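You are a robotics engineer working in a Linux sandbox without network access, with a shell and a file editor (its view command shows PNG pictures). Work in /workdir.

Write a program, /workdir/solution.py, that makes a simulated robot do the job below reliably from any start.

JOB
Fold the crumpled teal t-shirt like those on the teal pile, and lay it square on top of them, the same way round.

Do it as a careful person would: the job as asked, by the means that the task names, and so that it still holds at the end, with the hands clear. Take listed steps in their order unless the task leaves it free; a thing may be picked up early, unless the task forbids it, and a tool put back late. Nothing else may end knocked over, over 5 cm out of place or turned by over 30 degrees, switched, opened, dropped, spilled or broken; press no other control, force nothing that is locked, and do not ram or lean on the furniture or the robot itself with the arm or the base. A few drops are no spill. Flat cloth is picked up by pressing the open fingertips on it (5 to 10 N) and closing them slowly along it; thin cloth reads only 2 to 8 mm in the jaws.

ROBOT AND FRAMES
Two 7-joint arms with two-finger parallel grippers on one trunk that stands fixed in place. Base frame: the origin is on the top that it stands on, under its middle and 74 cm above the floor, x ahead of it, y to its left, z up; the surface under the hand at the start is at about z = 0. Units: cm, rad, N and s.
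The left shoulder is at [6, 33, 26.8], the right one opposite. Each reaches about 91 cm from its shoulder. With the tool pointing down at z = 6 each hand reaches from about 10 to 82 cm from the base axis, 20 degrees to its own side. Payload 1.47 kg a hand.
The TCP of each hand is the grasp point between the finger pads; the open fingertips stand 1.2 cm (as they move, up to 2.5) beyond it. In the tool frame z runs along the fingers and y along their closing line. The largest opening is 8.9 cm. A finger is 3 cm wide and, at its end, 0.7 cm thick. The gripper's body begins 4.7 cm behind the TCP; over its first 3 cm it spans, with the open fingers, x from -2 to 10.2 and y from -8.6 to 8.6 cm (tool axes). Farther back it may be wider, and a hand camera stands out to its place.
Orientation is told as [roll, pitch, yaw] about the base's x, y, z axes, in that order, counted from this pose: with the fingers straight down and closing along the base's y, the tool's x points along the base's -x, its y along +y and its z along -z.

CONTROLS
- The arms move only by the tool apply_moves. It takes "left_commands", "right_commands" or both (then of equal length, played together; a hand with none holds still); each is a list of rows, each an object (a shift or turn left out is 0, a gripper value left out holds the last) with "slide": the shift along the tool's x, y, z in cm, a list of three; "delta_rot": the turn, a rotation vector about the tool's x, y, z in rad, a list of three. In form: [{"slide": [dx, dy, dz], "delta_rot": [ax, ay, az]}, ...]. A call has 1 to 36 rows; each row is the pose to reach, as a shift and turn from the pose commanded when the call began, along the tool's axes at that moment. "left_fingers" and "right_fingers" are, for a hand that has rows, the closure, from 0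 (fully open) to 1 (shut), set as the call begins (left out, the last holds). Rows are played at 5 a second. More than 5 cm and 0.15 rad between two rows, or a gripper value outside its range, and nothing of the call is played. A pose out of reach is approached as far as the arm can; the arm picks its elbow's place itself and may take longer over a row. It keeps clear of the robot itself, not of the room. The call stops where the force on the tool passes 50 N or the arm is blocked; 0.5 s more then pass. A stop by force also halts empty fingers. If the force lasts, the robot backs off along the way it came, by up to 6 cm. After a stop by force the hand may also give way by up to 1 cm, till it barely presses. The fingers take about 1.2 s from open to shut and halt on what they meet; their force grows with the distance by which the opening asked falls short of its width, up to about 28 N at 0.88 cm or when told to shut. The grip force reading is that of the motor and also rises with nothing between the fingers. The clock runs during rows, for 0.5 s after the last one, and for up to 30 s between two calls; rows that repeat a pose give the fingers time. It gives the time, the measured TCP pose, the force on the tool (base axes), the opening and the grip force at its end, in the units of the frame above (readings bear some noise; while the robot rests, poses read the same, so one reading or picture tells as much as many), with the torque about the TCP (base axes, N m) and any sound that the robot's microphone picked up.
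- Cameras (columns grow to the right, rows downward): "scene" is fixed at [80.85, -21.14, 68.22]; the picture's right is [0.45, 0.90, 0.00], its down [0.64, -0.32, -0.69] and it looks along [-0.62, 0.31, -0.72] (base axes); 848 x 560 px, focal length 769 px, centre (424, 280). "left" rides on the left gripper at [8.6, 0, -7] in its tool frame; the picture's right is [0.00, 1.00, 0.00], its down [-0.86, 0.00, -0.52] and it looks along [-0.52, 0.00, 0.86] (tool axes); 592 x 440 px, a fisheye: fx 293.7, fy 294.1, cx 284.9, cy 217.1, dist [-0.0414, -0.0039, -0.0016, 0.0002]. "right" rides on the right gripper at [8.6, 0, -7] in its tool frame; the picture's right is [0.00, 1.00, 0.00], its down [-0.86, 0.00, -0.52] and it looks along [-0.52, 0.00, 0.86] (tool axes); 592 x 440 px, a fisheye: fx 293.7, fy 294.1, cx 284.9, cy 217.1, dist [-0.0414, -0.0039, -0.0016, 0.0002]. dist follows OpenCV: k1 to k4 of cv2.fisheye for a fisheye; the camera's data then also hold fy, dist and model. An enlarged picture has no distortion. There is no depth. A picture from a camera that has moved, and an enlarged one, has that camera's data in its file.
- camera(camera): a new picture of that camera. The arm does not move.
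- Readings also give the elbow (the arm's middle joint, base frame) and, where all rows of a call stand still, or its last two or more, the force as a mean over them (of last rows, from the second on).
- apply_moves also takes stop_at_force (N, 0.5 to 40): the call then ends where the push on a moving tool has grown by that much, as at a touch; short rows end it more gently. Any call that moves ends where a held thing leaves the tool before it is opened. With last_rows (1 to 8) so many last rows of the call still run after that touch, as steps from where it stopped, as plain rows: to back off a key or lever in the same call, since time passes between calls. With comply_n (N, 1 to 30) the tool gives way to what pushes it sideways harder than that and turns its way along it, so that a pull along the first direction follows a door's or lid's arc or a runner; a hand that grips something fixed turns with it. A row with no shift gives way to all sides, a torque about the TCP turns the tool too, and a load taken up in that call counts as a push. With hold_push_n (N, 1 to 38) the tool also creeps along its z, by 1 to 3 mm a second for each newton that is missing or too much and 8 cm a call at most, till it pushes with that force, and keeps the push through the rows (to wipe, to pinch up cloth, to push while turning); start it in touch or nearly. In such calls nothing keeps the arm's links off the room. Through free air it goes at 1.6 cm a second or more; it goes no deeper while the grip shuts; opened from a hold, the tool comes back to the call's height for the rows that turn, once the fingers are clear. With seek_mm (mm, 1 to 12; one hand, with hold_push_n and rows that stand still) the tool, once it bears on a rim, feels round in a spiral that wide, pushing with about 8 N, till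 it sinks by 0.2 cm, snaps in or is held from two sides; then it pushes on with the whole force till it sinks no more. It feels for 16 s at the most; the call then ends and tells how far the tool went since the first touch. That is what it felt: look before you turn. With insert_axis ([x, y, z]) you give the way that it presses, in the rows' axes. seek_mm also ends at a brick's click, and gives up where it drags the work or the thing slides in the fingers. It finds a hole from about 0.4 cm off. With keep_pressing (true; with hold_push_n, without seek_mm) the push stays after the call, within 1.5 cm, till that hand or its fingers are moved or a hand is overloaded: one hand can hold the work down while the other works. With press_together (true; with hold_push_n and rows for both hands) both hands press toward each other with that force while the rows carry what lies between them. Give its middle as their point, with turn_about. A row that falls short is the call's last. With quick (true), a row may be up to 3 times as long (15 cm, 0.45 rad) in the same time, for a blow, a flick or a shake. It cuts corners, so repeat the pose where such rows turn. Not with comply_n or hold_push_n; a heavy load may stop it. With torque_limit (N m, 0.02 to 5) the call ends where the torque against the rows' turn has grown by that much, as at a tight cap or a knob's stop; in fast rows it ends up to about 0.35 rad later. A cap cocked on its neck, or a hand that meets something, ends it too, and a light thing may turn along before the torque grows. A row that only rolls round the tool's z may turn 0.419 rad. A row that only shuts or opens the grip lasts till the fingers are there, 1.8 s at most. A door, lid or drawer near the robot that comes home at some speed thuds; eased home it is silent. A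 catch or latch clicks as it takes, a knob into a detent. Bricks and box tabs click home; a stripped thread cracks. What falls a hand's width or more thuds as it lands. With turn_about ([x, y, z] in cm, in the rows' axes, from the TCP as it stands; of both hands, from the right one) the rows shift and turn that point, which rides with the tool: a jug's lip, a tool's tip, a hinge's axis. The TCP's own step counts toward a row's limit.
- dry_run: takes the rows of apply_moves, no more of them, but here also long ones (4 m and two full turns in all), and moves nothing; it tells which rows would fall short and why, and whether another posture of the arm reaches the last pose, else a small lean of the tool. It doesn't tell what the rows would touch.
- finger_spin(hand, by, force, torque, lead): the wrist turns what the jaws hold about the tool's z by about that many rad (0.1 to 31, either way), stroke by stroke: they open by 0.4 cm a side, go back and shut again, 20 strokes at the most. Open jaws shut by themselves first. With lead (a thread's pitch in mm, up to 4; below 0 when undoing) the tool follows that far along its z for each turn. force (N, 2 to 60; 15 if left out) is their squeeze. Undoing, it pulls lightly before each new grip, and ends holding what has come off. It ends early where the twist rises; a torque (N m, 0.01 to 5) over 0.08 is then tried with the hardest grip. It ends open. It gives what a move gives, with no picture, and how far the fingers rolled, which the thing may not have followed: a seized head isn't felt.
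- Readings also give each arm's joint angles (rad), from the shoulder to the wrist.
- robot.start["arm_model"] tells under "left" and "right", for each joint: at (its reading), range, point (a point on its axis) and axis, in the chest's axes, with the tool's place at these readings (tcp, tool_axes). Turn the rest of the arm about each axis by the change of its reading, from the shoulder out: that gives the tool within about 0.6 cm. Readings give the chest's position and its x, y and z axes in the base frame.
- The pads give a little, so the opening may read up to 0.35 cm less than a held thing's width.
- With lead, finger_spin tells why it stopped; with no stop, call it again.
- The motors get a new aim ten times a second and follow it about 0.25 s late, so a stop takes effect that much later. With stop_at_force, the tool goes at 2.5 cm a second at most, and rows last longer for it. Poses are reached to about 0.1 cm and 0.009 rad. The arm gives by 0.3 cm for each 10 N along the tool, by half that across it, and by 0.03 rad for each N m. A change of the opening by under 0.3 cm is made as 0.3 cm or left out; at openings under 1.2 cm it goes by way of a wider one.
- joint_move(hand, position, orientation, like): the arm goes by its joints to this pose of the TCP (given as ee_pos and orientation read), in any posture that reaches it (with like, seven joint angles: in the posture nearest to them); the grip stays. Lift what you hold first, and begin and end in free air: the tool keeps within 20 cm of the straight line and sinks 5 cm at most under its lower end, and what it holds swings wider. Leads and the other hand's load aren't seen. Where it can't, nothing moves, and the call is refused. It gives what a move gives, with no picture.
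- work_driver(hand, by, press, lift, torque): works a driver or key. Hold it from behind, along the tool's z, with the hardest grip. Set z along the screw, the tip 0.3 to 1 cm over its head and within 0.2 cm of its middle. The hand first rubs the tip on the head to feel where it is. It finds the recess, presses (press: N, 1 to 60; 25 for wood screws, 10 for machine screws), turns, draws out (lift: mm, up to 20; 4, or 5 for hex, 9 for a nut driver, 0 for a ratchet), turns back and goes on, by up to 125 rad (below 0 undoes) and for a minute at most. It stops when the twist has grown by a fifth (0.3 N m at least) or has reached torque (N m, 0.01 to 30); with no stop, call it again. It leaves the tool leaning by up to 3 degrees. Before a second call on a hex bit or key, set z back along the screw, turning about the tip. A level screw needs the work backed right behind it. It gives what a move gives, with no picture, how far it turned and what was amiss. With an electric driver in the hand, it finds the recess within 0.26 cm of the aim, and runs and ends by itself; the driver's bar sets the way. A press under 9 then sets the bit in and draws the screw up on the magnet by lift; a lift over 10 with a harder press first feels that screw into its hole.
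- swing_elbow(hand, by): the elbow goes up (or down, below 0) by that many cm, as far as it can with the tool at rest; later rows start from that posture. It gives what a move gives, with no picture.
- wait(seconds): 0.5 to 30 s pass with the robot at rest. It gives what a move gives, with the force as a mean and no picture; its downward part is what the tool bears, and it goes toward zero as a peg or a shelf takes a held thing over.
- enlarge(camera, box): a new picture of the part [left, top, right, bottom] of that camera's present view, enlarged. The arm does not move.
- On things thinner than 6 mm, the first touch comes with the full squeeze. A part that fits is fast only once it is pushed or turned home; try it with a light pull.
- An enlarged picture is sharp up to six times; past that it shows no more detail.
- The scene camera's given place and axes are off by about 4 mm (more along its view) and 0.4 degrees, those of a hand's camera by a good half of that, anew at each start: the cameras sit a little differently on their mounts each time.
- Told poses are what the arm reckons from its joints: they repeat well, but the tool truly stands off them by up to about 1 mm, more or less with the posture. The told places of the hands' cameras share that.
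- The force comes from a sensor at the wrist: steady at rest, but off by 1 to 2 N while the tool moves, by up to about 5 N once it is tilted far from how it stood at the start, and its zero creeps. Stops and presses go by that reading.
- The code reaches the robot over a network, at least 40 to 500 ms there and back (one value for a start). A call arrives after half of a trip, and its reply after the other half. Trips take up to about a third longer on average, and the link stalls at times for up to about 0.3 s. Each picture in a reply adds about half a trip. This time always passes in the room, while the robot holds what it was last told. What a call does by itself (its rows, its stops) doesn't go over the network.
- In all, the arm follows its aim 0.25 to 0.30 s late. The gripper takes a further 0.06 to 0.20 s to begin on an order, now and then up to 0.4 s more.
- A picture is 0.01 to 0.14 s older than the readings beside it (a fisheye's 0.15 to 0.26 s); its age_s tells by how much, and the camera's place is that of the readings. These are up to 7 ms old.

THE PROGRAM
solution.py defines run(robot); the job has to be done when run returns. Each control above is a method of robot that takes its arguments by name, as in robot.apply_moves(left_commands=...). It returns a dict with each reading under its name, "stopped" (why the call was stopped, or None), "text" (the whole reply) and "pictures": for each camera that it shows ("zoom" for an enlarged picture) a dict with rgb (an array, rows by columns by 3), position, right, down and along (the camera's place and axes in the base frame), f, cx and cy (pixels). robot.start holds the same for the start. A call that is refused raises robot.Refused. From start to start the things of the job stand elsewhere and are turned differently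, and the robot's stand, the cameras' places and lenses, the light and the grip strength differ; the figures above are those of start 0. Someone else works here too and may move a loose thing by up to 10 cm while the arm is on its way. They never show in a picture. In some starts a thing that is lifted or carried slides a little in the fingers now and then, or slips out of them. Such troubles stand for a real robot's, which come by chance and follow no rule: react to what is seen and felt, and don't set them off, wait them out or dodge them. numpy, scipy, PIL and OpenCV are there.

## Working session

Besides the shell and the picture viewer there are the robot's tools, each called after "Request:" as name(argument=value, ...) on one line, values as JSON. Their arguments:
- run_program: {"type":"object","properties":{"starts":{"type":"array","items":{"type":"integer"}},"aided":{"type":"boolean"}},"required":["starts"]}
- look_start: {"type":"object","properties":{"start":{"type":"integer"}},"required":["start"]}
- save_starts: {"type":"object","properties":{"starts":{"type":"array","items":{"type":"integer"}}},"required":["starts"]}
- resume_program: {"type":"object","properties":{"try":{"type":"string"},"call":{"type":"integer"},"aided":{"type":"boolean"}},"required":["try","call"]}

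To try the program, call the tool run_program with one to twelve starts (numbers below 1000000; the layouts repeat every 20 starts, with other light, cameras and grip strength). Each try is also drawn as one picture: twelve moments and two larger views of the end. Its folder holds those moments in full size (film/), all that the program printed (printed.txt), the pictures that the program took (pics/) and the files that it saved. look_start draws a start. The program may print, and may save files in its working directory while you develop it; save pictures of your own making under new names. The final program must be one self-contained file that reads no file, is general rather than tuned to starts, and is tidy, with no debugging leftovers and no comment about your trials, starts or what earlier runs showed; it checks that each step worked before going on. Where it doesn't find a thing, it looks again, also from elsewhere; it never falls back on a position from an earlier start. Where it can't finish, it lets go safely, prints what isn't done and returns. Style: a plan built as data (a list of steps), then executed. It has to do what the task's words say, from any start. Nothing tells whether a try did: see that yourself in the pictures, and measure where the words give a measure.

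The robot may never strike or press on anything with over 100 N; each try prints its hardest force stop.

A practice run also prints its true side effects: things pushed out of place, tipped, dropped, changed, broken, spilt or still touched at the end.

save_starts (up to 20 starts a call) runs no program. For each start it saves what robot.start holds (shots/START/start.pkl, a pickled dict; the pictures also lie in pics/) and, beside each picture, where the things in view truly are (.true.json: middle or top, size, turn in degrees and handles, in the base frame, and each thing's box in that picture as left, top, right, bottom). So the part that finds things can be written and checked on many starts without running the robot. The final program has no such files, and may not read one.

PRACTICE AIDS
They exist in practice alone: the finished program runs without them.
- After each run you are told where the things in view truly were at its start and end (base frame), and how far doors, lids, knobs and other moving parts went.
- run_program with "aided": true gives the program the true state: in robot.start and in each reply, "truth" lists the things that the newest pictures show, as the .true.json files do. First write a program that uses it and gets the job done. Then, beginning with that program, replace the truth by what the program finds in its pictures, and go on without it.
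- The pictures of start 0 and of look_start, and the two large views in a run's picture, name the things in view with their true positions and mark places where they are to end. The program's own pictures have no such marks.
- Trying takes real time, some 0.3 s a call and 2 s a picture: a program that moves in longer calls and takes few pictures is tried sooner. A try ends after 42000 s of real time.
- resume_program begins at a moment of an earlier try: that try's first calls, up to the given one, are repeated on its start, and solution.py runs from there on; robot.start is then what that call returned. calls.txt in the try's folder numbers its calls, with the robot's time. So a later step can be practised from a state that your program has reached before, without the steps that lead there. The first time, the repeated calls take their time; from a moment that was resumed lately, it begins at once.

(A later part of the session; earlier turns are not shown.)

View /workdir/w/o.jpg

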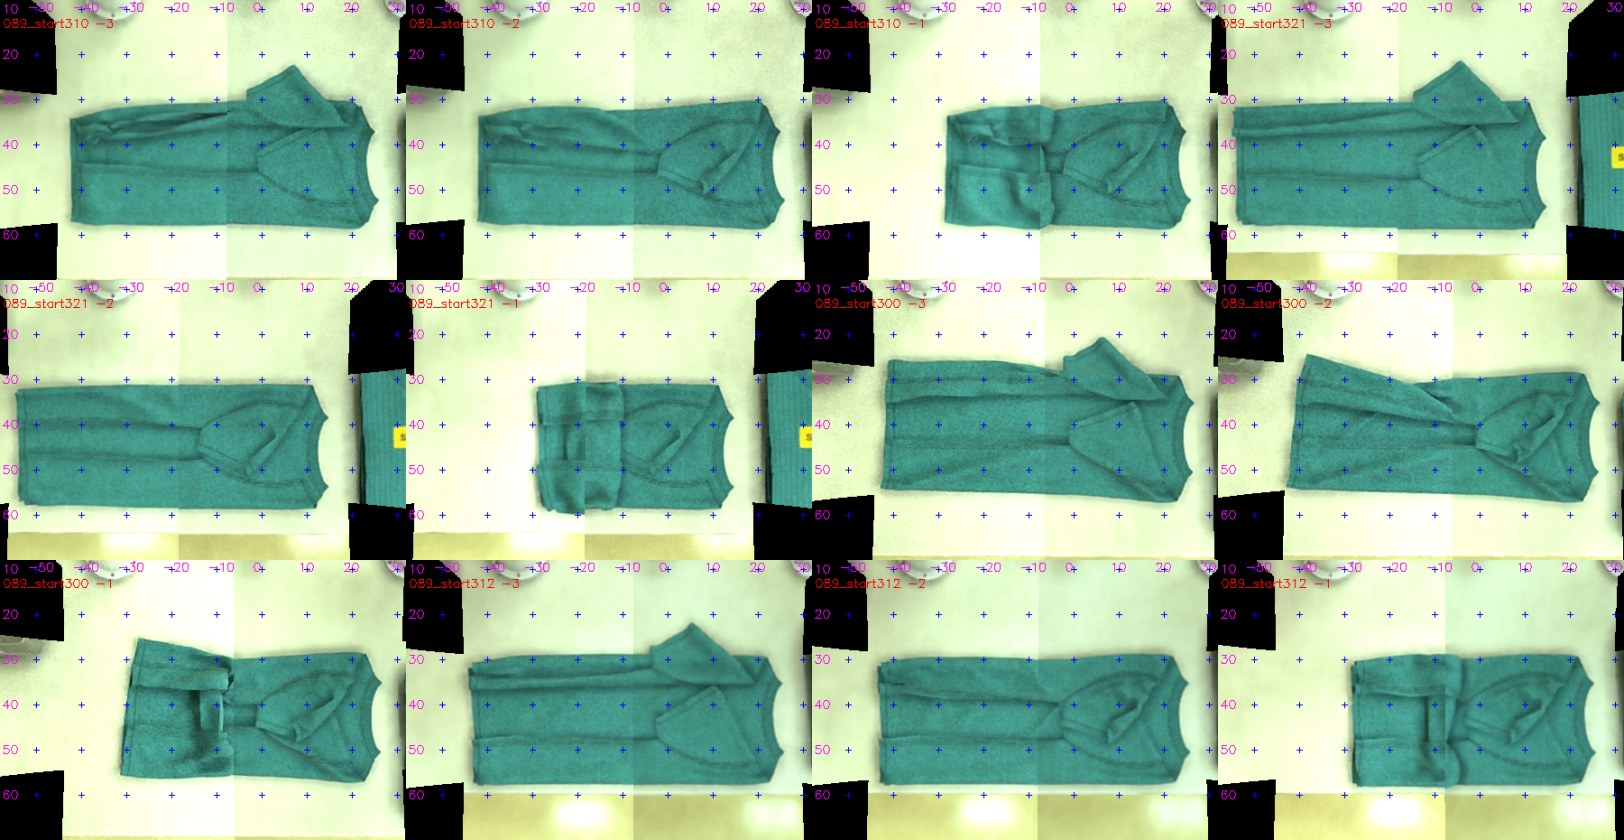

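```bash
cd /workdir && wc -l src/*.py && cat src/f_job.py
```

```text
   27 src/a_head.py
  145 src/b_poses.py
  284 src/c_arms.py
  145 src/d_see.py
   25 src/dev0.py
  117 src/e_read.py
  497 src/f_job.py
 1240 total
# ------------------------------------------------------------------ the job
SEARCH = [((45, 34), (45, -14)), ((65, 35), (60, -10)), ((30, 55), (30, -45)), ((55, 60), (55, -45))]
SHIRT_LENGTH = 67
COLLAR_DOWN = [(60, 0.23), (50, 0.23), (38, 0.23), (24, 0.23)]
HEM_DOWN = [(23, 0.08), (22, -0.08), (14, -0.04), (2.5, 0)]
P = dict(lead=2.5, sag=2.2, bite=13.3, clear=3.1, keep=1, flap=10.5, back=17.2, depth=0.7, out=8.0, far_cuff=16.2, far_hem=15.7, tau=0.3, tau2=0.0, h2=40, off=dict(left=1.2, right=-0.8), grip=(12.4, 12), lift=18, let=4, tilt2=0.3, ahead=0.022, label=-1.6, over=0.42, flip=3.5, half=11.7, open=6, spin=0.785, stretch=0.7, drag=1.05, stop=24.5, sweeps=[[(-3, -8), (-3, 8), (-7, -8), (-7, 8)], [(-5, -10), (-5, 0), (-5, 10)]], push=4, behind=1.1, pin=0.9, outside=0.8, drop=27, tilt=0.35, turn=-1, run=9.5, deep=10.2, hem_in=0.3, hem_side=2.0, hem_jaw=3.6, hem_lean=0.1, brush=1.5, unskew=[(24, 1), (23, 0.33), (22, -0.33), (14, -0.17)], low=1.7, stroke=4.5, scene=False)


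class Job:
    """What is known of the pile and the shirt."""

    def __init__(self, robot):
        self.arms = Arms(robot)
        self.pile = self.bench = self.blob = self.flat = None
        self.attempt = 0

    def see_pile(self, pile, height=None):
        """Measure the pile from two places above it."""
        for _ in range(3):
            frame = Frame(pile.frame.origin, pile.frame.u * np.sign(pile.frame.u[0]))
            pics = [self.arms.look({"left": frame.place(a, 4)}, frame)[0] for a in (-5, 5)]
            top = height or np.median(relief(pics, frame.origin, 7, 1.5)[1])
            view = TopView(pics, top - 0.5)
            blob = view.nearest_with_print(frame.origin)
            if blob:
                pile = Pile.of(blob, top)
                pile.label = view.label(pile.frame.origin, (self.pile or pile).frame.u)
                if blob.whole:
                    print("collar height 0 top %.1f" % top)
                    pile.pics = pics
                    save_pics("pile%03d" % self.arms.robot.n, pics)
                    return pile
        raise Trouble("the pile could not be measured")

    def see_shirt(self, middle, half, z=0.6):
        """Look down on both ends of the shirt; look further afield if it isn't wholly in view."""
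        frame, pics = self.bench, []
        for attempt in range(len(SEARCH) + 2):
            pics += self.arms.look({hand: middle + SIDE[hand] * (half + 5 * (attempt % 3)) * frame.v for hand in HANDS}, frame)
            blobs = TopView(pics, z).blobs(self.pile)
            if blobs and blobs[0].whole:
                self.blob = blobs[0]
                save_pics("look%03d" % self.arms.robot.n, pics)
                return self.blob
            middle = blobs[0].middle if blobs else np.mean(SEARCH[attempt % len(SEARCH)], 0)
        raise Trouble("the shirt was not found")

    def collar_end(self, view, low, high):
        """The part of the shirt that lies between two corners on the bench."""
        places = self.bench.local(view.xy)
        view.teal &= ((low < places) & (places < high)).all(-1)
        blobs = view.blobs(self.pile)
        if not blobs:
            raise Trouble("the collar does not show")
        return blobs[0]

    def see_flat(self, length, z=0.6):
        middle = (self.flat.frame.place(-15, -length / 2) if self.flat else self.bench.place(-2, -length / 2))
        self.flat = Flat(self.see_shirt(middle, max(length / 2 - 10, 10), z), self.bench)
        return self.flat


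def survey(job):
    """Find the pile and the heap, and choose the place beside the pile where the folding is done."""
    pics = []
    for hand in HANDS:
        job.arms.unwind(hand)
    for spots in SEARCH:
        pics += job.arms.look(dict(zip(HANDS, np.array(spots, float))), BASE)
        blobs = sorted(TopView(pics, 2).blobs(), key=lambda blob: -blob.print_area * blob.fill)
        if len(blobs) > 1 and blobs[0].print_area > 40:
            break
    else:
        raise Trouble("the pile and the shirt were not both found")
    pile = job.pile = job.see_pile(Pile.of(blobs[0], 2))
    job.height = job.arms.feel("left", xyz(pile.frame.place(-8, 0), pile.top + 1.8), pile.frame.axes("left"))
    print("felt", job.height)
    job.blob = max(blobs[1:], key=lambda blob: blob.area)
    robot = pile.frame.local(BASE.origin)
    job.bench = Frame(pile.frame.place(min(robot[0] + 43.5, pile.length / 2 - 12),
                                       min(robot[1] + 26, -pile.width / 2 - 5.5)), pile.frame.u)
    print("pile", pile, "bench", job.bench)
    return []


def take_cuff(job):
    arms, bench = job.arms, job.bench
    heap = Heap(job.see_shirt(job.blob.middle, 12))
    pics = []
    for a, b in ((5, 0), (0, 2), (-5, 0)):
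        spots = {"left": heap.cuff + a * bench.u + b * bench.v}
        arms.hover(spots if pics else {**spots, "right": heap.hem - 30 * bench.v}, bench, 26)
        pics.append(arms.close_up("left", xyz(heap.cuff, 5), 9))
    if not job.blob.still_in(arms.picture("left")):
        raise Trouble("the shirt has been moved")
    crest, uphill, height = sleeve_crest(pics, heap.cuff)
    print("cuff", heap.cuff, crest, height, "hem", heap.hem)
    job.heap = heap
    axes = closing_along("left", unit(uphill + 1.7 * heap.inward))
    return [Pinch({"left": (crest + 0.3 * uphill, axes)}, 4.0, height - P["depth"], deeper=0.5, thinnest=0.13, thickest=0.38, shirt=job.blob),
            Move({"left": [tips_at("left", xyz(crest, height + 6), axes),
                           tips_at("left", xyz(crest - 16 * bench.u + 4 * bench.v, 17.5), axes)]})]


def take_hem(job):
    heap = job.heap
    return [Pinch({"right": (heap.hem, closing_along("right", heap.inward))}, 4.4, 0.3)]


def spreading(job):
    """The hands' ways that lift the cuff till the collar swings free, and only then spread the side."""
    stations = {"left": [(-6, -12, 62, job.twist), (-6, -6, 62, job.twist), (-10, 7, 61, job.twist)],
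                "right": [(6, -28, 20), (-6, -42, 35), (-10, -45.5, 68)]}
    return {hand: [holding_up(hand, job.bench, *station) for station in stations[hand]] for hand in HANDS}


def hang(job):
    arms, bench, job.twist = job.arms, job.bench, -1.3
    first = {"left": xyz(bench.place(-8, -12), 32), "right": xyz(arms.tips("right")[:2] - 4 * bench.v, 8)}
    return [Move({hand: [tips_at(hand, first[hand], arms.pose(hand)[1])] + way for hand, way in spreading(job).items()}, rest=2),
            Tauten(0.55)]


def hang_again(job):
    """After a bad lay-out, lift the shirt once more with the cuff twisted further."""
    if not job.attempt:
        return []
    job.twist = -1.7
    first = {"left": (0, -10, 38), "right": (4, -50, 18)}
    return [Move({hand: [holding_up(hand, job.bench, *first[hand])] + way for hand, way in spreading(job).items()}, rest=2)]


def span_of(arms):
    return np.linalg.norm(arms.tips("left") - arms.tips("right"))


def check_hang(job):
    job.span = span_of(job.arms)
    print("span", job.span)
    if not 48 < job.span < 62:
        raise Trouble("the shirt does not hang by one side")


def holding_up(hand, bench, a, b, height, twist=0):
    """The pose of a hand that holds the shirt up; high up it leans toward the other one."""
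    axes = lean(turn(UP * twist) @ bench.axes(hand), -SIDE[hand] * bench.v, np.clip((height - 35) / 45, 0, 0.7))
    return tips_at(hand, xyz(bench.place(a, b), height), axes)


def descent(bench, ends, stations, nearest, twist=0):
    """Ways that roll the hanging shirt out on the table till the hands are at their ends.

    Each station is the left hand's height and a skew. With a skew, the collar's end comes down
    first and hangs in under its hand. The left hand's twist holds the shoulder open till it lies.
    """
    ways = {hand: [] for hand in HANDS}
    for left, skew in stations:
        way = np.array([np.cos(skew), -np.sin(skew)])
        heights = left, max(left + (ends["right"] - ends["left"]) @ way, 2.5)
        for hand, height, limit, turned in zip(HANDS, heights, nearest, (twist * np.interp(left, [14, 24], [0, 1]), 0)):
            a, b = ends[hand] - P["drag"] * height * way
            ways[hand].append(holding_up(hand, bench, max(a, limit), b, height, turned))
    return ways


def side_at_far_edge(span):
    """Where on the bench the cuff and the hem corner lie, so far apart, when the shirt is spread."""
    return {"left": np.array([32.3, -10.8]), "right": np.array([24.3, -10.8 - np.sqrt(span ** 2 - 8 ** 2)])}


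def lay_out(job):
    """Lay the shirt down away from the robot, and raise the side that the hands hold."""
    bench, job.ends = job.bench, side_at_far_edge(job.span + P["late"])
    nearest = bench.local(BASE.origin)[0] + np.array([23, 16])
    down = descent(bench, side_at_far_edge(job.span + P["early"]), COLLAR_DOWN, nearest, job.twist)
    return [Move({hand: down[hand][:1] for hand in HANDS}, rest=2),
            Move({hand: down[hand][1:] + way for hand, way in descent(bench, job.ends, HEM_DOWN, nearest, job.twist).items()}),
            Move({hand: way[:4] for hand, way in over_far_side(job, P["far_cuff"], 0).items()}, step=3, rest=1)]


def over_far_side(job, crease, tilt):
    """The hands' arcs over the far side's crease, which lies so far across the bench at the shoulder."""
    bench, creases = job.bench, {"left": crease, "right": P["far_hem"]}
    return {hand: arc(hand, bench.place(a, b), bench.place(2 * creases[hand] - a, b), bench.axes(hand), tilt, (2, 2))
            for hand, (a, b) in job.ends.items()}


def find_crease(job):
    """Place the far side's crease by the collar's near tip, and check that its far tip lies open."""
    pics = [job.arms.picture("left")]
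    save_pics("mid%03d" % job.arms.robot.n, pics)
    outline = job.bench.local(job.collar_end(TopView(pics, 0.6, shut=True), (-16, -15), (13, 10)).outline)
    near, far = topmost(outline, -16, -2), topmost(outline, 3, 10)
    job.crease = np.clip(21.3 + near @ (0.7, 0.5), 12, 18.5)
    print("collar at", near, far, job.crease)
    if near[1] - far[1] > 2.5:
        raise Flaw("a shoulder lies folded over")


def fold_far_side(job):
    ways = over_far_side(job, job.crease, 0.35)
    return [Move({hand: way[4:] for hand, way in ways.items()}, step=3), Release()]


def take_far_side(job):
    """Pinch the far side's crease at both ends and lift the shirt by it; curls fall out as it hangs."""
    flat, frame = job.flat, job.flat.frame
    hem, shoulder = flat.ends(-2)
    along = {"left": shoulder - 2, "right": max(hem + (7 if job.attempt else 3), flat.ends(-13)[0] + 1)}
    spots = {hand: (frame.place(-1.2, b), lean(frame.axes(hand), -frame.u, 0.15)) for hand, b in along.items()}
    job.ends = {"left": np.array([13, along["left"] - flat.top]), "right": np.array([13, along["right"] - flat.top + 1.5])}
    return [Pinch(spots, 4.4, 0.0, thinnest=0.3, inward=-frame.u, shirt=flat.blob),
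            Move(descent(job.bench, job.ends, [(10, 0), (33, 0), (40, 0)], (-21, -21)), rest=4), Tauten(0.55, (0.5, 0.5))]


def lay_again(job):
    bench, ends = job.bench, job.ends
    ends["right"] = ends["left"] - (0, span_of(job.arms) - 0.5)
    down = descent(bench, ends, [(38, 0), (32, 0), (22, 0), (12, 0)], (-21, -21))
    for hand in HANDS:
        down[hand].append(tips_at(hand, xyz(bench.place(*ends[hand]), 1.5), lean(bench.axes(hand), -bench.u, 0.5)))
    return [Move(down), Release()]


def see_spread(job):
    job.flat = None
    tell(job.see_flat(66))


def check_face_down(job):
    see_spread(job)
    flat = job.flat
    if not 56 < flat.length < 74 or flat.blob.print_area > 10 or np.ptp(flat.sides(flat.top - 35)) < 32:
        raise Trouble("the shirt does not lie spread out face down")


def check_laid(job):
    check_face_down(job)
    if job.flat.top - np.median([job.flat.ends(a)[0] for a in range(-30, -2)]) < SHIRT_LENGTH - 0.6:
        raise Flaw("the hem is curled")


def tell(flat):
    print("flat", flat.frame, "len %.1f" % flat.length, "med %.1f" % (flat.top - np.median([flat.ends(a)[0] for a in range(-20, -2)])), "collar", flat.neck(), flat.collar(), "sides", [np.round(flat.sides(b), 1).tolist() for b in np.arange(-6, flat.end, -9)])


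def fold_near_side(job):
    """Pinch the near shoulder and hem corner, and fold that side over so that the collar is in the middle."""
    flat = job.flat
    frame = flat.frame
    collar = flat.collar()
    job.width = np.clip(-2 * collar, job.pile.width - 1, job.pile.width + 0.7)
    corner = flat.sides(flat.end + 4)[0]
    places = {"left": (collar - 21, flat.ends(collar - 21)[1] - 2.5), "right": (corner + 1.2, flat.ends(corner + 2)[0] + 2.5)}
    print("near", places, "width", job.width)
    spots, over = {}, {}
    for hand, (a, b) in places.items():
        spots[hand] = frame.place(a, b), lean(frame.axes(hand), frame.u, 0.1)
        b += SIDE[hand] * P["stretch"]
        over[hand] = arc(hand, frame.place(a, b), frame.place(-2 * (job.width + P["off"][hand]) - a, b), frame.axes(hand), 0.4, (0.8, 1.5), 0.7)
    return [Pinch(spots, 4.4, 0.1, shirt=flat.blob), Move(over, step=2.5), Release()]


def fold_sleeve(job):
    """Turn in what the near sleeve sticks out beyond the side."""
    flat = job.flat
    frame = flat.frame
    side = -job.width
    cuff = flat.sticking_out(side)
    print("cuff", cuff, "side", side)
    if cuff is None:
        return []
    start, end = frame.place(*cuff), frame.place(flat.collar() + P["flip"], flat.top - 17)
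    return [Pinch({"left": (start, lean(frame.axes("left"), frame.u, 0.1))}, 4.0, 0.1, shirt=flat.blob),
            Move({"left": arc("left", start, end, frame.axes("left"), 0.4, (1, 2.5), 0.6)}, step=3), Release(("left",))]


def check_strip(job):
    flat = job.see_flat(66)
    tell(flat)
    if abs(np.ptp(flat.sides(flat.end + 10)) - job.width) > 6:
        raise Trouble("the sides are not folded in")


def check_sleeve(job):
    check_strip(job)
    flat = job.flat
    if flat.sticking_out(min(-job.width, flat.sides(flat.top - 35)[0]) - 0.5) is not None:
        raise Flaw("a sleeve sticks out")


def bring_hem_nearer(job):
    """Make a pleat across the strip, so that the left hand reaches its hem; folding the hem up pulls it out again."""
    flat = job.flat
    frame = flat.frame
    carry, upright_hand = 9, astride("left", frame.v, 0.1)
    while carry < 24 and strain("left", xyz(frame.place(2 - job.width, flat.end + carry - 1), TIPS), upright_hand) > ARM:
        carry += 1
    print("carry", carry); job.carry = carry
    spots, above, over, b = {}, {}, {}, flat.end + min(19, 26 - carry / 2)
    for hand, side in zip(HANDS, flat.sides(b)):
        start = frame.place(side + 1.2 * SIDE[hand], b)
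        spots[hand] = start, lean(frame.axes(hand), SIDE[hand] * frame.u, 0.1)
        above[hand] = tips_at(hand, xyz(start + SIDE[hand] * (4 * frame.v - 2 * frame.u), 18), frame.axes(hand))
        over[hand] = arc(hand, start, start + carry * frame.v, frame.axes(hand), 0, (1, 2.5), 0.8)
    return [Approach(above, 4.4), Pinch(spots, 4.4, 0.0, shirt=flat.blob), Move(over, step=3), Release()]


def astride(hand, forward, tilt):
    """Tool axes for holding an edge that lies square to a level direction, leaning that way."""
    return lean(upright(heading(forward) + np.pi / 2 + (0.2 if hand == "right" else 0)), forward, tilt)


def shoulder_places(flat):
    """For each hand, the point on the strip's shoulder seam where it is to be held."""
    centre = np.mean([flat.sides(flat.top - b) for b in (9, 14, 19)])
    across = {hand: centre - SIDE[hand] * P["half"] for hand in HANDS}
    return {hand: flat.frame.place(a, flat.ends(a)[1]) for hand, a in across.items()}


def fold_up_hem(job):
    """Pinch the strip's hem corners and carry them to just short of its shoulders."""
    flat, arms = job.flat, job.arms
    frame = flat.frame
    job.pile = job.see_pile(job.pile, job.height - 0.2)
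    arms.unwind("left", [-0.4, -0.3, -0.2, 2.0, 0.0, 1.4, -2.0])
    arms.unwind("right")
    spots, over = {}, {}
    for (hand, seam), side in zip(shoulder_places(flat).items(), flat.sides(flat.end + 4)):
        start = frame.place(side + P["hem_side"] * SIDE[hand], flat.ends(side + 2 * SIDE[hand])[0] + P["hem_in"])
        end = frame.place(frame.local(seam)[0], flat.top - P["deep"])
        axes = astride(hand, frame.v, 0)
        spots[hand] = start, lean(axes, frame.v, P["hem_lean"])
        over[hand] = arc(hand, start, end, axes, 0.65 if hand == "left" else 0.1, (1, 4), 30 / np.linalg.norm(end - start))[:-1]
        over[hand] += [tips_at(hand, xyz(end, z), axes) for z in (3.5, 1.3)]
    above = {"left": tips_at("left", xyz(spots["left"][0] + 35 * frame.v, 22), frame.axes("left")),
             "right": tips_at("right", xyz(spots["right"][0], 22), frame.axes("right"))}
    return [Approach(above, 4.4), Pinch(spots, P["hem_jaw"], 0.0, thinnest=0.13, inward=0.5 * frame.v, shirt=flat.blob), Move(over, step=3.5, rest=1)]


def holding_shoulders(stations):
    """Both hands' ways through (place between the hands, height, level direction faced, forward lean)."""
    return {hand: [tips_at(hand, xyz(centre + SIDE[hand] * P["half"] * left_of(forward), height), astride(hand, forward, tilt))
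                   for centre, height, forward, tilt in stations] for hand in HANDS}


def lift_packet(job):
    """Gather the shoulders in beside the hem, lift the packet, and turn it to hang face forward over the pile."""
    flat, pile = job.flat, job.pile
    u, v = pile.frame.u, flat.frame.v
    seams = shoulder_places(flat)
    pins = {hand: flat.frame.place(flat.frame.local(seam)[0], flat.top - P["deep"]) for hand, seam in seams.items()}
    jaw = min(max((seams[hand] - pins[hand]) @ v for hand in HANDS) + P["outside"], WIDEST)
    middle, above = sum(pins.values()) / 2, pile.frame.place(0, -3)
    print("pins", pins, "seams", seams, "jaw", jaw)
    stations = [(middle - 2 * v, 10, v, 0), (middle - 8 * v, 24, v, 0), (middle - 10 * v + 3 * u, 35, unit(3 * v + u), 0),
                ((middle + above) / 2 + 2 * u, 37, unit(v + 3 * u), 0), (above, 37, u, 0.2)]
    return [Gather({hand: (pin, astride(hand, v, 0)) for hand, pin in pins.items()}, v, jaw), Move(holding_shoulders(stations), rest=3)]


def over_pile(job, path):
    """The hands' ways through (distance short of the pile's fold, height above its top, forward lean).

    Where the right hand falls short, the left one leads by a little.
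    """
    pile, top = job.pile, job.height - 0.2
    frame = Frame(pile.frame.place(pile.length / 2, 0), pile.frame.u)
    ways = {hand: [] for hand in HANDS}
    for short, height, tilt in path:
        lag = 0
        while lag < 30 and not reaches("right", xyz(frame.place(-short - lag, -P["half"]), top + height), astride("right", frame.u, tilt)):
            lag += 0.25
        for hand, behind in zip(HANDS, (max(lag - P["lead"], 0), lag)):
            ways[hand].append(tips_at(hand, xyz(frame.place(-short - behind, SIDE[hand] * P["half"]), top + height), astride(hand, frame.u, tilt)))
    return ways


def lay_down_packet(job):
    """Swing the packet's fold out over the pile's far end, and draw it back as it is laid down."""
    u, drop, stop, tilt = job.pile.frame.u, P["drop"], P["stop"], P["tilt"]
    swing = {hand: [(tcp - xyz(short * u, sink + P["sag"] * axes[2, 2]), axes) for short, sink in [(P["run"], 0), (0, 0), (0, 4.5), (0, 9)]]
             for hand, [(tcp, axes)] in over_pile(job, [(P["turn"], drop + 3, 0.4)]).items()}
    return [Move({hand: way[:1] for hand, way in swing.items()}, rest=8), Move({hand: way[1:] for hand, way in swing.items()}, step=4.8), Peek(),
            Move(over_pile(job, [(stop - 17, 16.5, 0.3), (stop - 10, 11, 0.3), (stop - 4, 6.5, tilt), (stop, 3, tilt)]), step=3)]


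def tip_collar_back(job):
    """Let go, and pass the fingers low over the shoulders, to tip back a collar that has stayed on the chest."""
    frame = job.pile.frame
    path = [(-6.7, 11.7, 4.2, 0.2), (-6.7, 10.5, 3.6, 0.15), (-10.5, 10.5, 3.2, 0.05), (-14, 10.5, 2.6, 0), (-15, 10.5, 9, 0)]
    return [Release(opening=5, rise=False),
            Move({hand: [tips_at(hand, xyz(frame.place(a, b * side), job.height + z), astride(hand, frame.u, tilt)) for a, b, z, tilt in path]
                  for hand, side in SIDE.items()}, step=2)]


def draw_shoulders(job):
    """Take the shoulders alone and draw them back till the print lies over the pile's; the fold rolls up to the pile's end."""
    frame, u = job.pile.frame, job.pile.frame.u
    hem = job.pile.length / 2 - P["stop"] - P["clear"]
    spots, ways = {}, {}
    for hand, side in SIDE.items():
        label = frame.local(job.packet.label.place(0, side * 11.5))[0]
        bite = min(label - P["bite"], hem)
        start, end = frame.place(bite, side * 11.5), frame.place(bite - label + P["label"], side * 11.7)
        spots[hand] = start - 2.4 * u, astride(hand, u, 0.15)
        path = [(start, 4, 0.15)] + [(end + P["ahead"] * h ** 2 * u, h, P["tilt2"]) for h in np.linspace(P["lift"], P["let"], 4)]
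        ways[hand] = [tips_at(hand, xyz(place, job.height + z), astride(hand, u, tilt)) for place, z, tilt in path]
    return [Approach({hand: tips_at(hand, xyz(place, 22), axes) for hand, (place, axes) in spots.items()}, 4.8),
            Pinch(spots, 4.8, job.height + P["over"], deeper=0.05, inward=2 * u, rake=True), Move(ways, step=2), Release(opening=5.5)]


def see_packet(job):
    job.arms.move({"right": [(xyz(job.bench.place(-5, -20), 30), astride("right", job.pile.frame.u, 0))]})
    job.packet = job.see_pile(job.pile)
    lab = job.packet.label
    print("label", job.pile.frame.local(lab.origin) - job.pile.frame.local(job.pile.label.origin), "%.1f" % np.degrees(heading(lab.u) - heading(job.pile.frame.u)))
    truth(job.arms.robot, "packet")


def follow_pile(job):
    """The pile's collar still shows beyond the packet's, and tells how far the pile was dragged along."""
    see_packet(job)
    pile = job.pile
    blob = TopView(job.packet.pics, pile.top - 0.5).nearest_with_print(pile.frame.origin)
    dragged = -pile.length / 2 - pile.frame.local(blob.outline)[:, 0].min()
    print("dragged %.1f" % dragged)
    if dragged > 0.6:
        pile.frame.origin = pile.frame.place(-dragged, 0)


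def check_square(job):
    see_packet(job)
    frame, label = job.pile.frame, job.packet.label
    if (abs(frame.local(label.origin) - (P["label"], 0)) > 2).any() or abs(label.u @ frame.v) > 0.12:
        raise Flaw("the shirt does not lie square on the pile")


class Peek:
    def do(self, arms):
        arms.robot.camera(camera="left")
        if P["scene"]: arms.robot.camera(camera="right"); arms.robot.camera(camera="scene")
        truth(arms.robot, "peek")


@dataclass
class Stage:
    """A part of the job. Its functions look, check, or return the steps that the arms take next."""
    name: str
    parts: list
    look_again: object = None                  # before a new attempt that follows a mishap
    attempts: int = 3

    def do(self, job):
        for job.attempt in range(self.attempts):
            try:
                for part in self.parts:
                    print("==", part.__name__)
                    job.arms.run(part(job) or [])
                return
            except Flaw as flaw:
                say(f"{self.name}: {flaw}")
            except Trouble as trouble:
                if job.attempt == self.attempts - 1:
                    raise
                say(f"{self.name}: {trouble}")
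                job.arms.put_back()
                if self.look_again:
                    self.look_again(job)


PLAN = [
    Stage("find the pile and the shirt", [survey]),
    Stage("hang the shirt up by one side", [take_cuff, take_hem, hang, check_hang]),
    Stage("lay it out face down", [hang_again, lay_out, find_crease]),
    Stage("fold the far side in", [fold_far_side, see_spread], attempts=1),
    Stage("hang it smooth", [take_far_side, lay_again, check_laid], see_spread, attempts=2),
    Stage("fold the near side in", [fold_near_side, check_strip], check_face_down),
    Stage("turn the sleeve in", [fold_sleeve, check_sleeve], check_strip),
    Stage("bring the hem within reach", [bring_hem_nearer, check_strip], check_strip),
    Stage("fold the hem up", [fold_up_hem], check_strip),
    Stage("lay the shirt on the pile", [lift_packet, lay_down_packet, tip_collar_back, follow_pile], attempts=1),
    Stage("draw it square", [draw_shoulders, check_square], see_packet, attempts=2),
]


def run(robot):
    job = Job(robot)
    if robot.start["t"] > 1: resume(job)
    for done, stage in enumerate(PLAN):
        try:
            stage.do(job)
            truth(robot)
        except (Trouble, robot.Refused) as trouble:
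            say(f"Gave up: {trouble}. Not done: " + "; ".join(stage.name for stage in PLAN[done:]) + ".")
            job.arms.withdraw()
            return
    print("end", job.packet)
```

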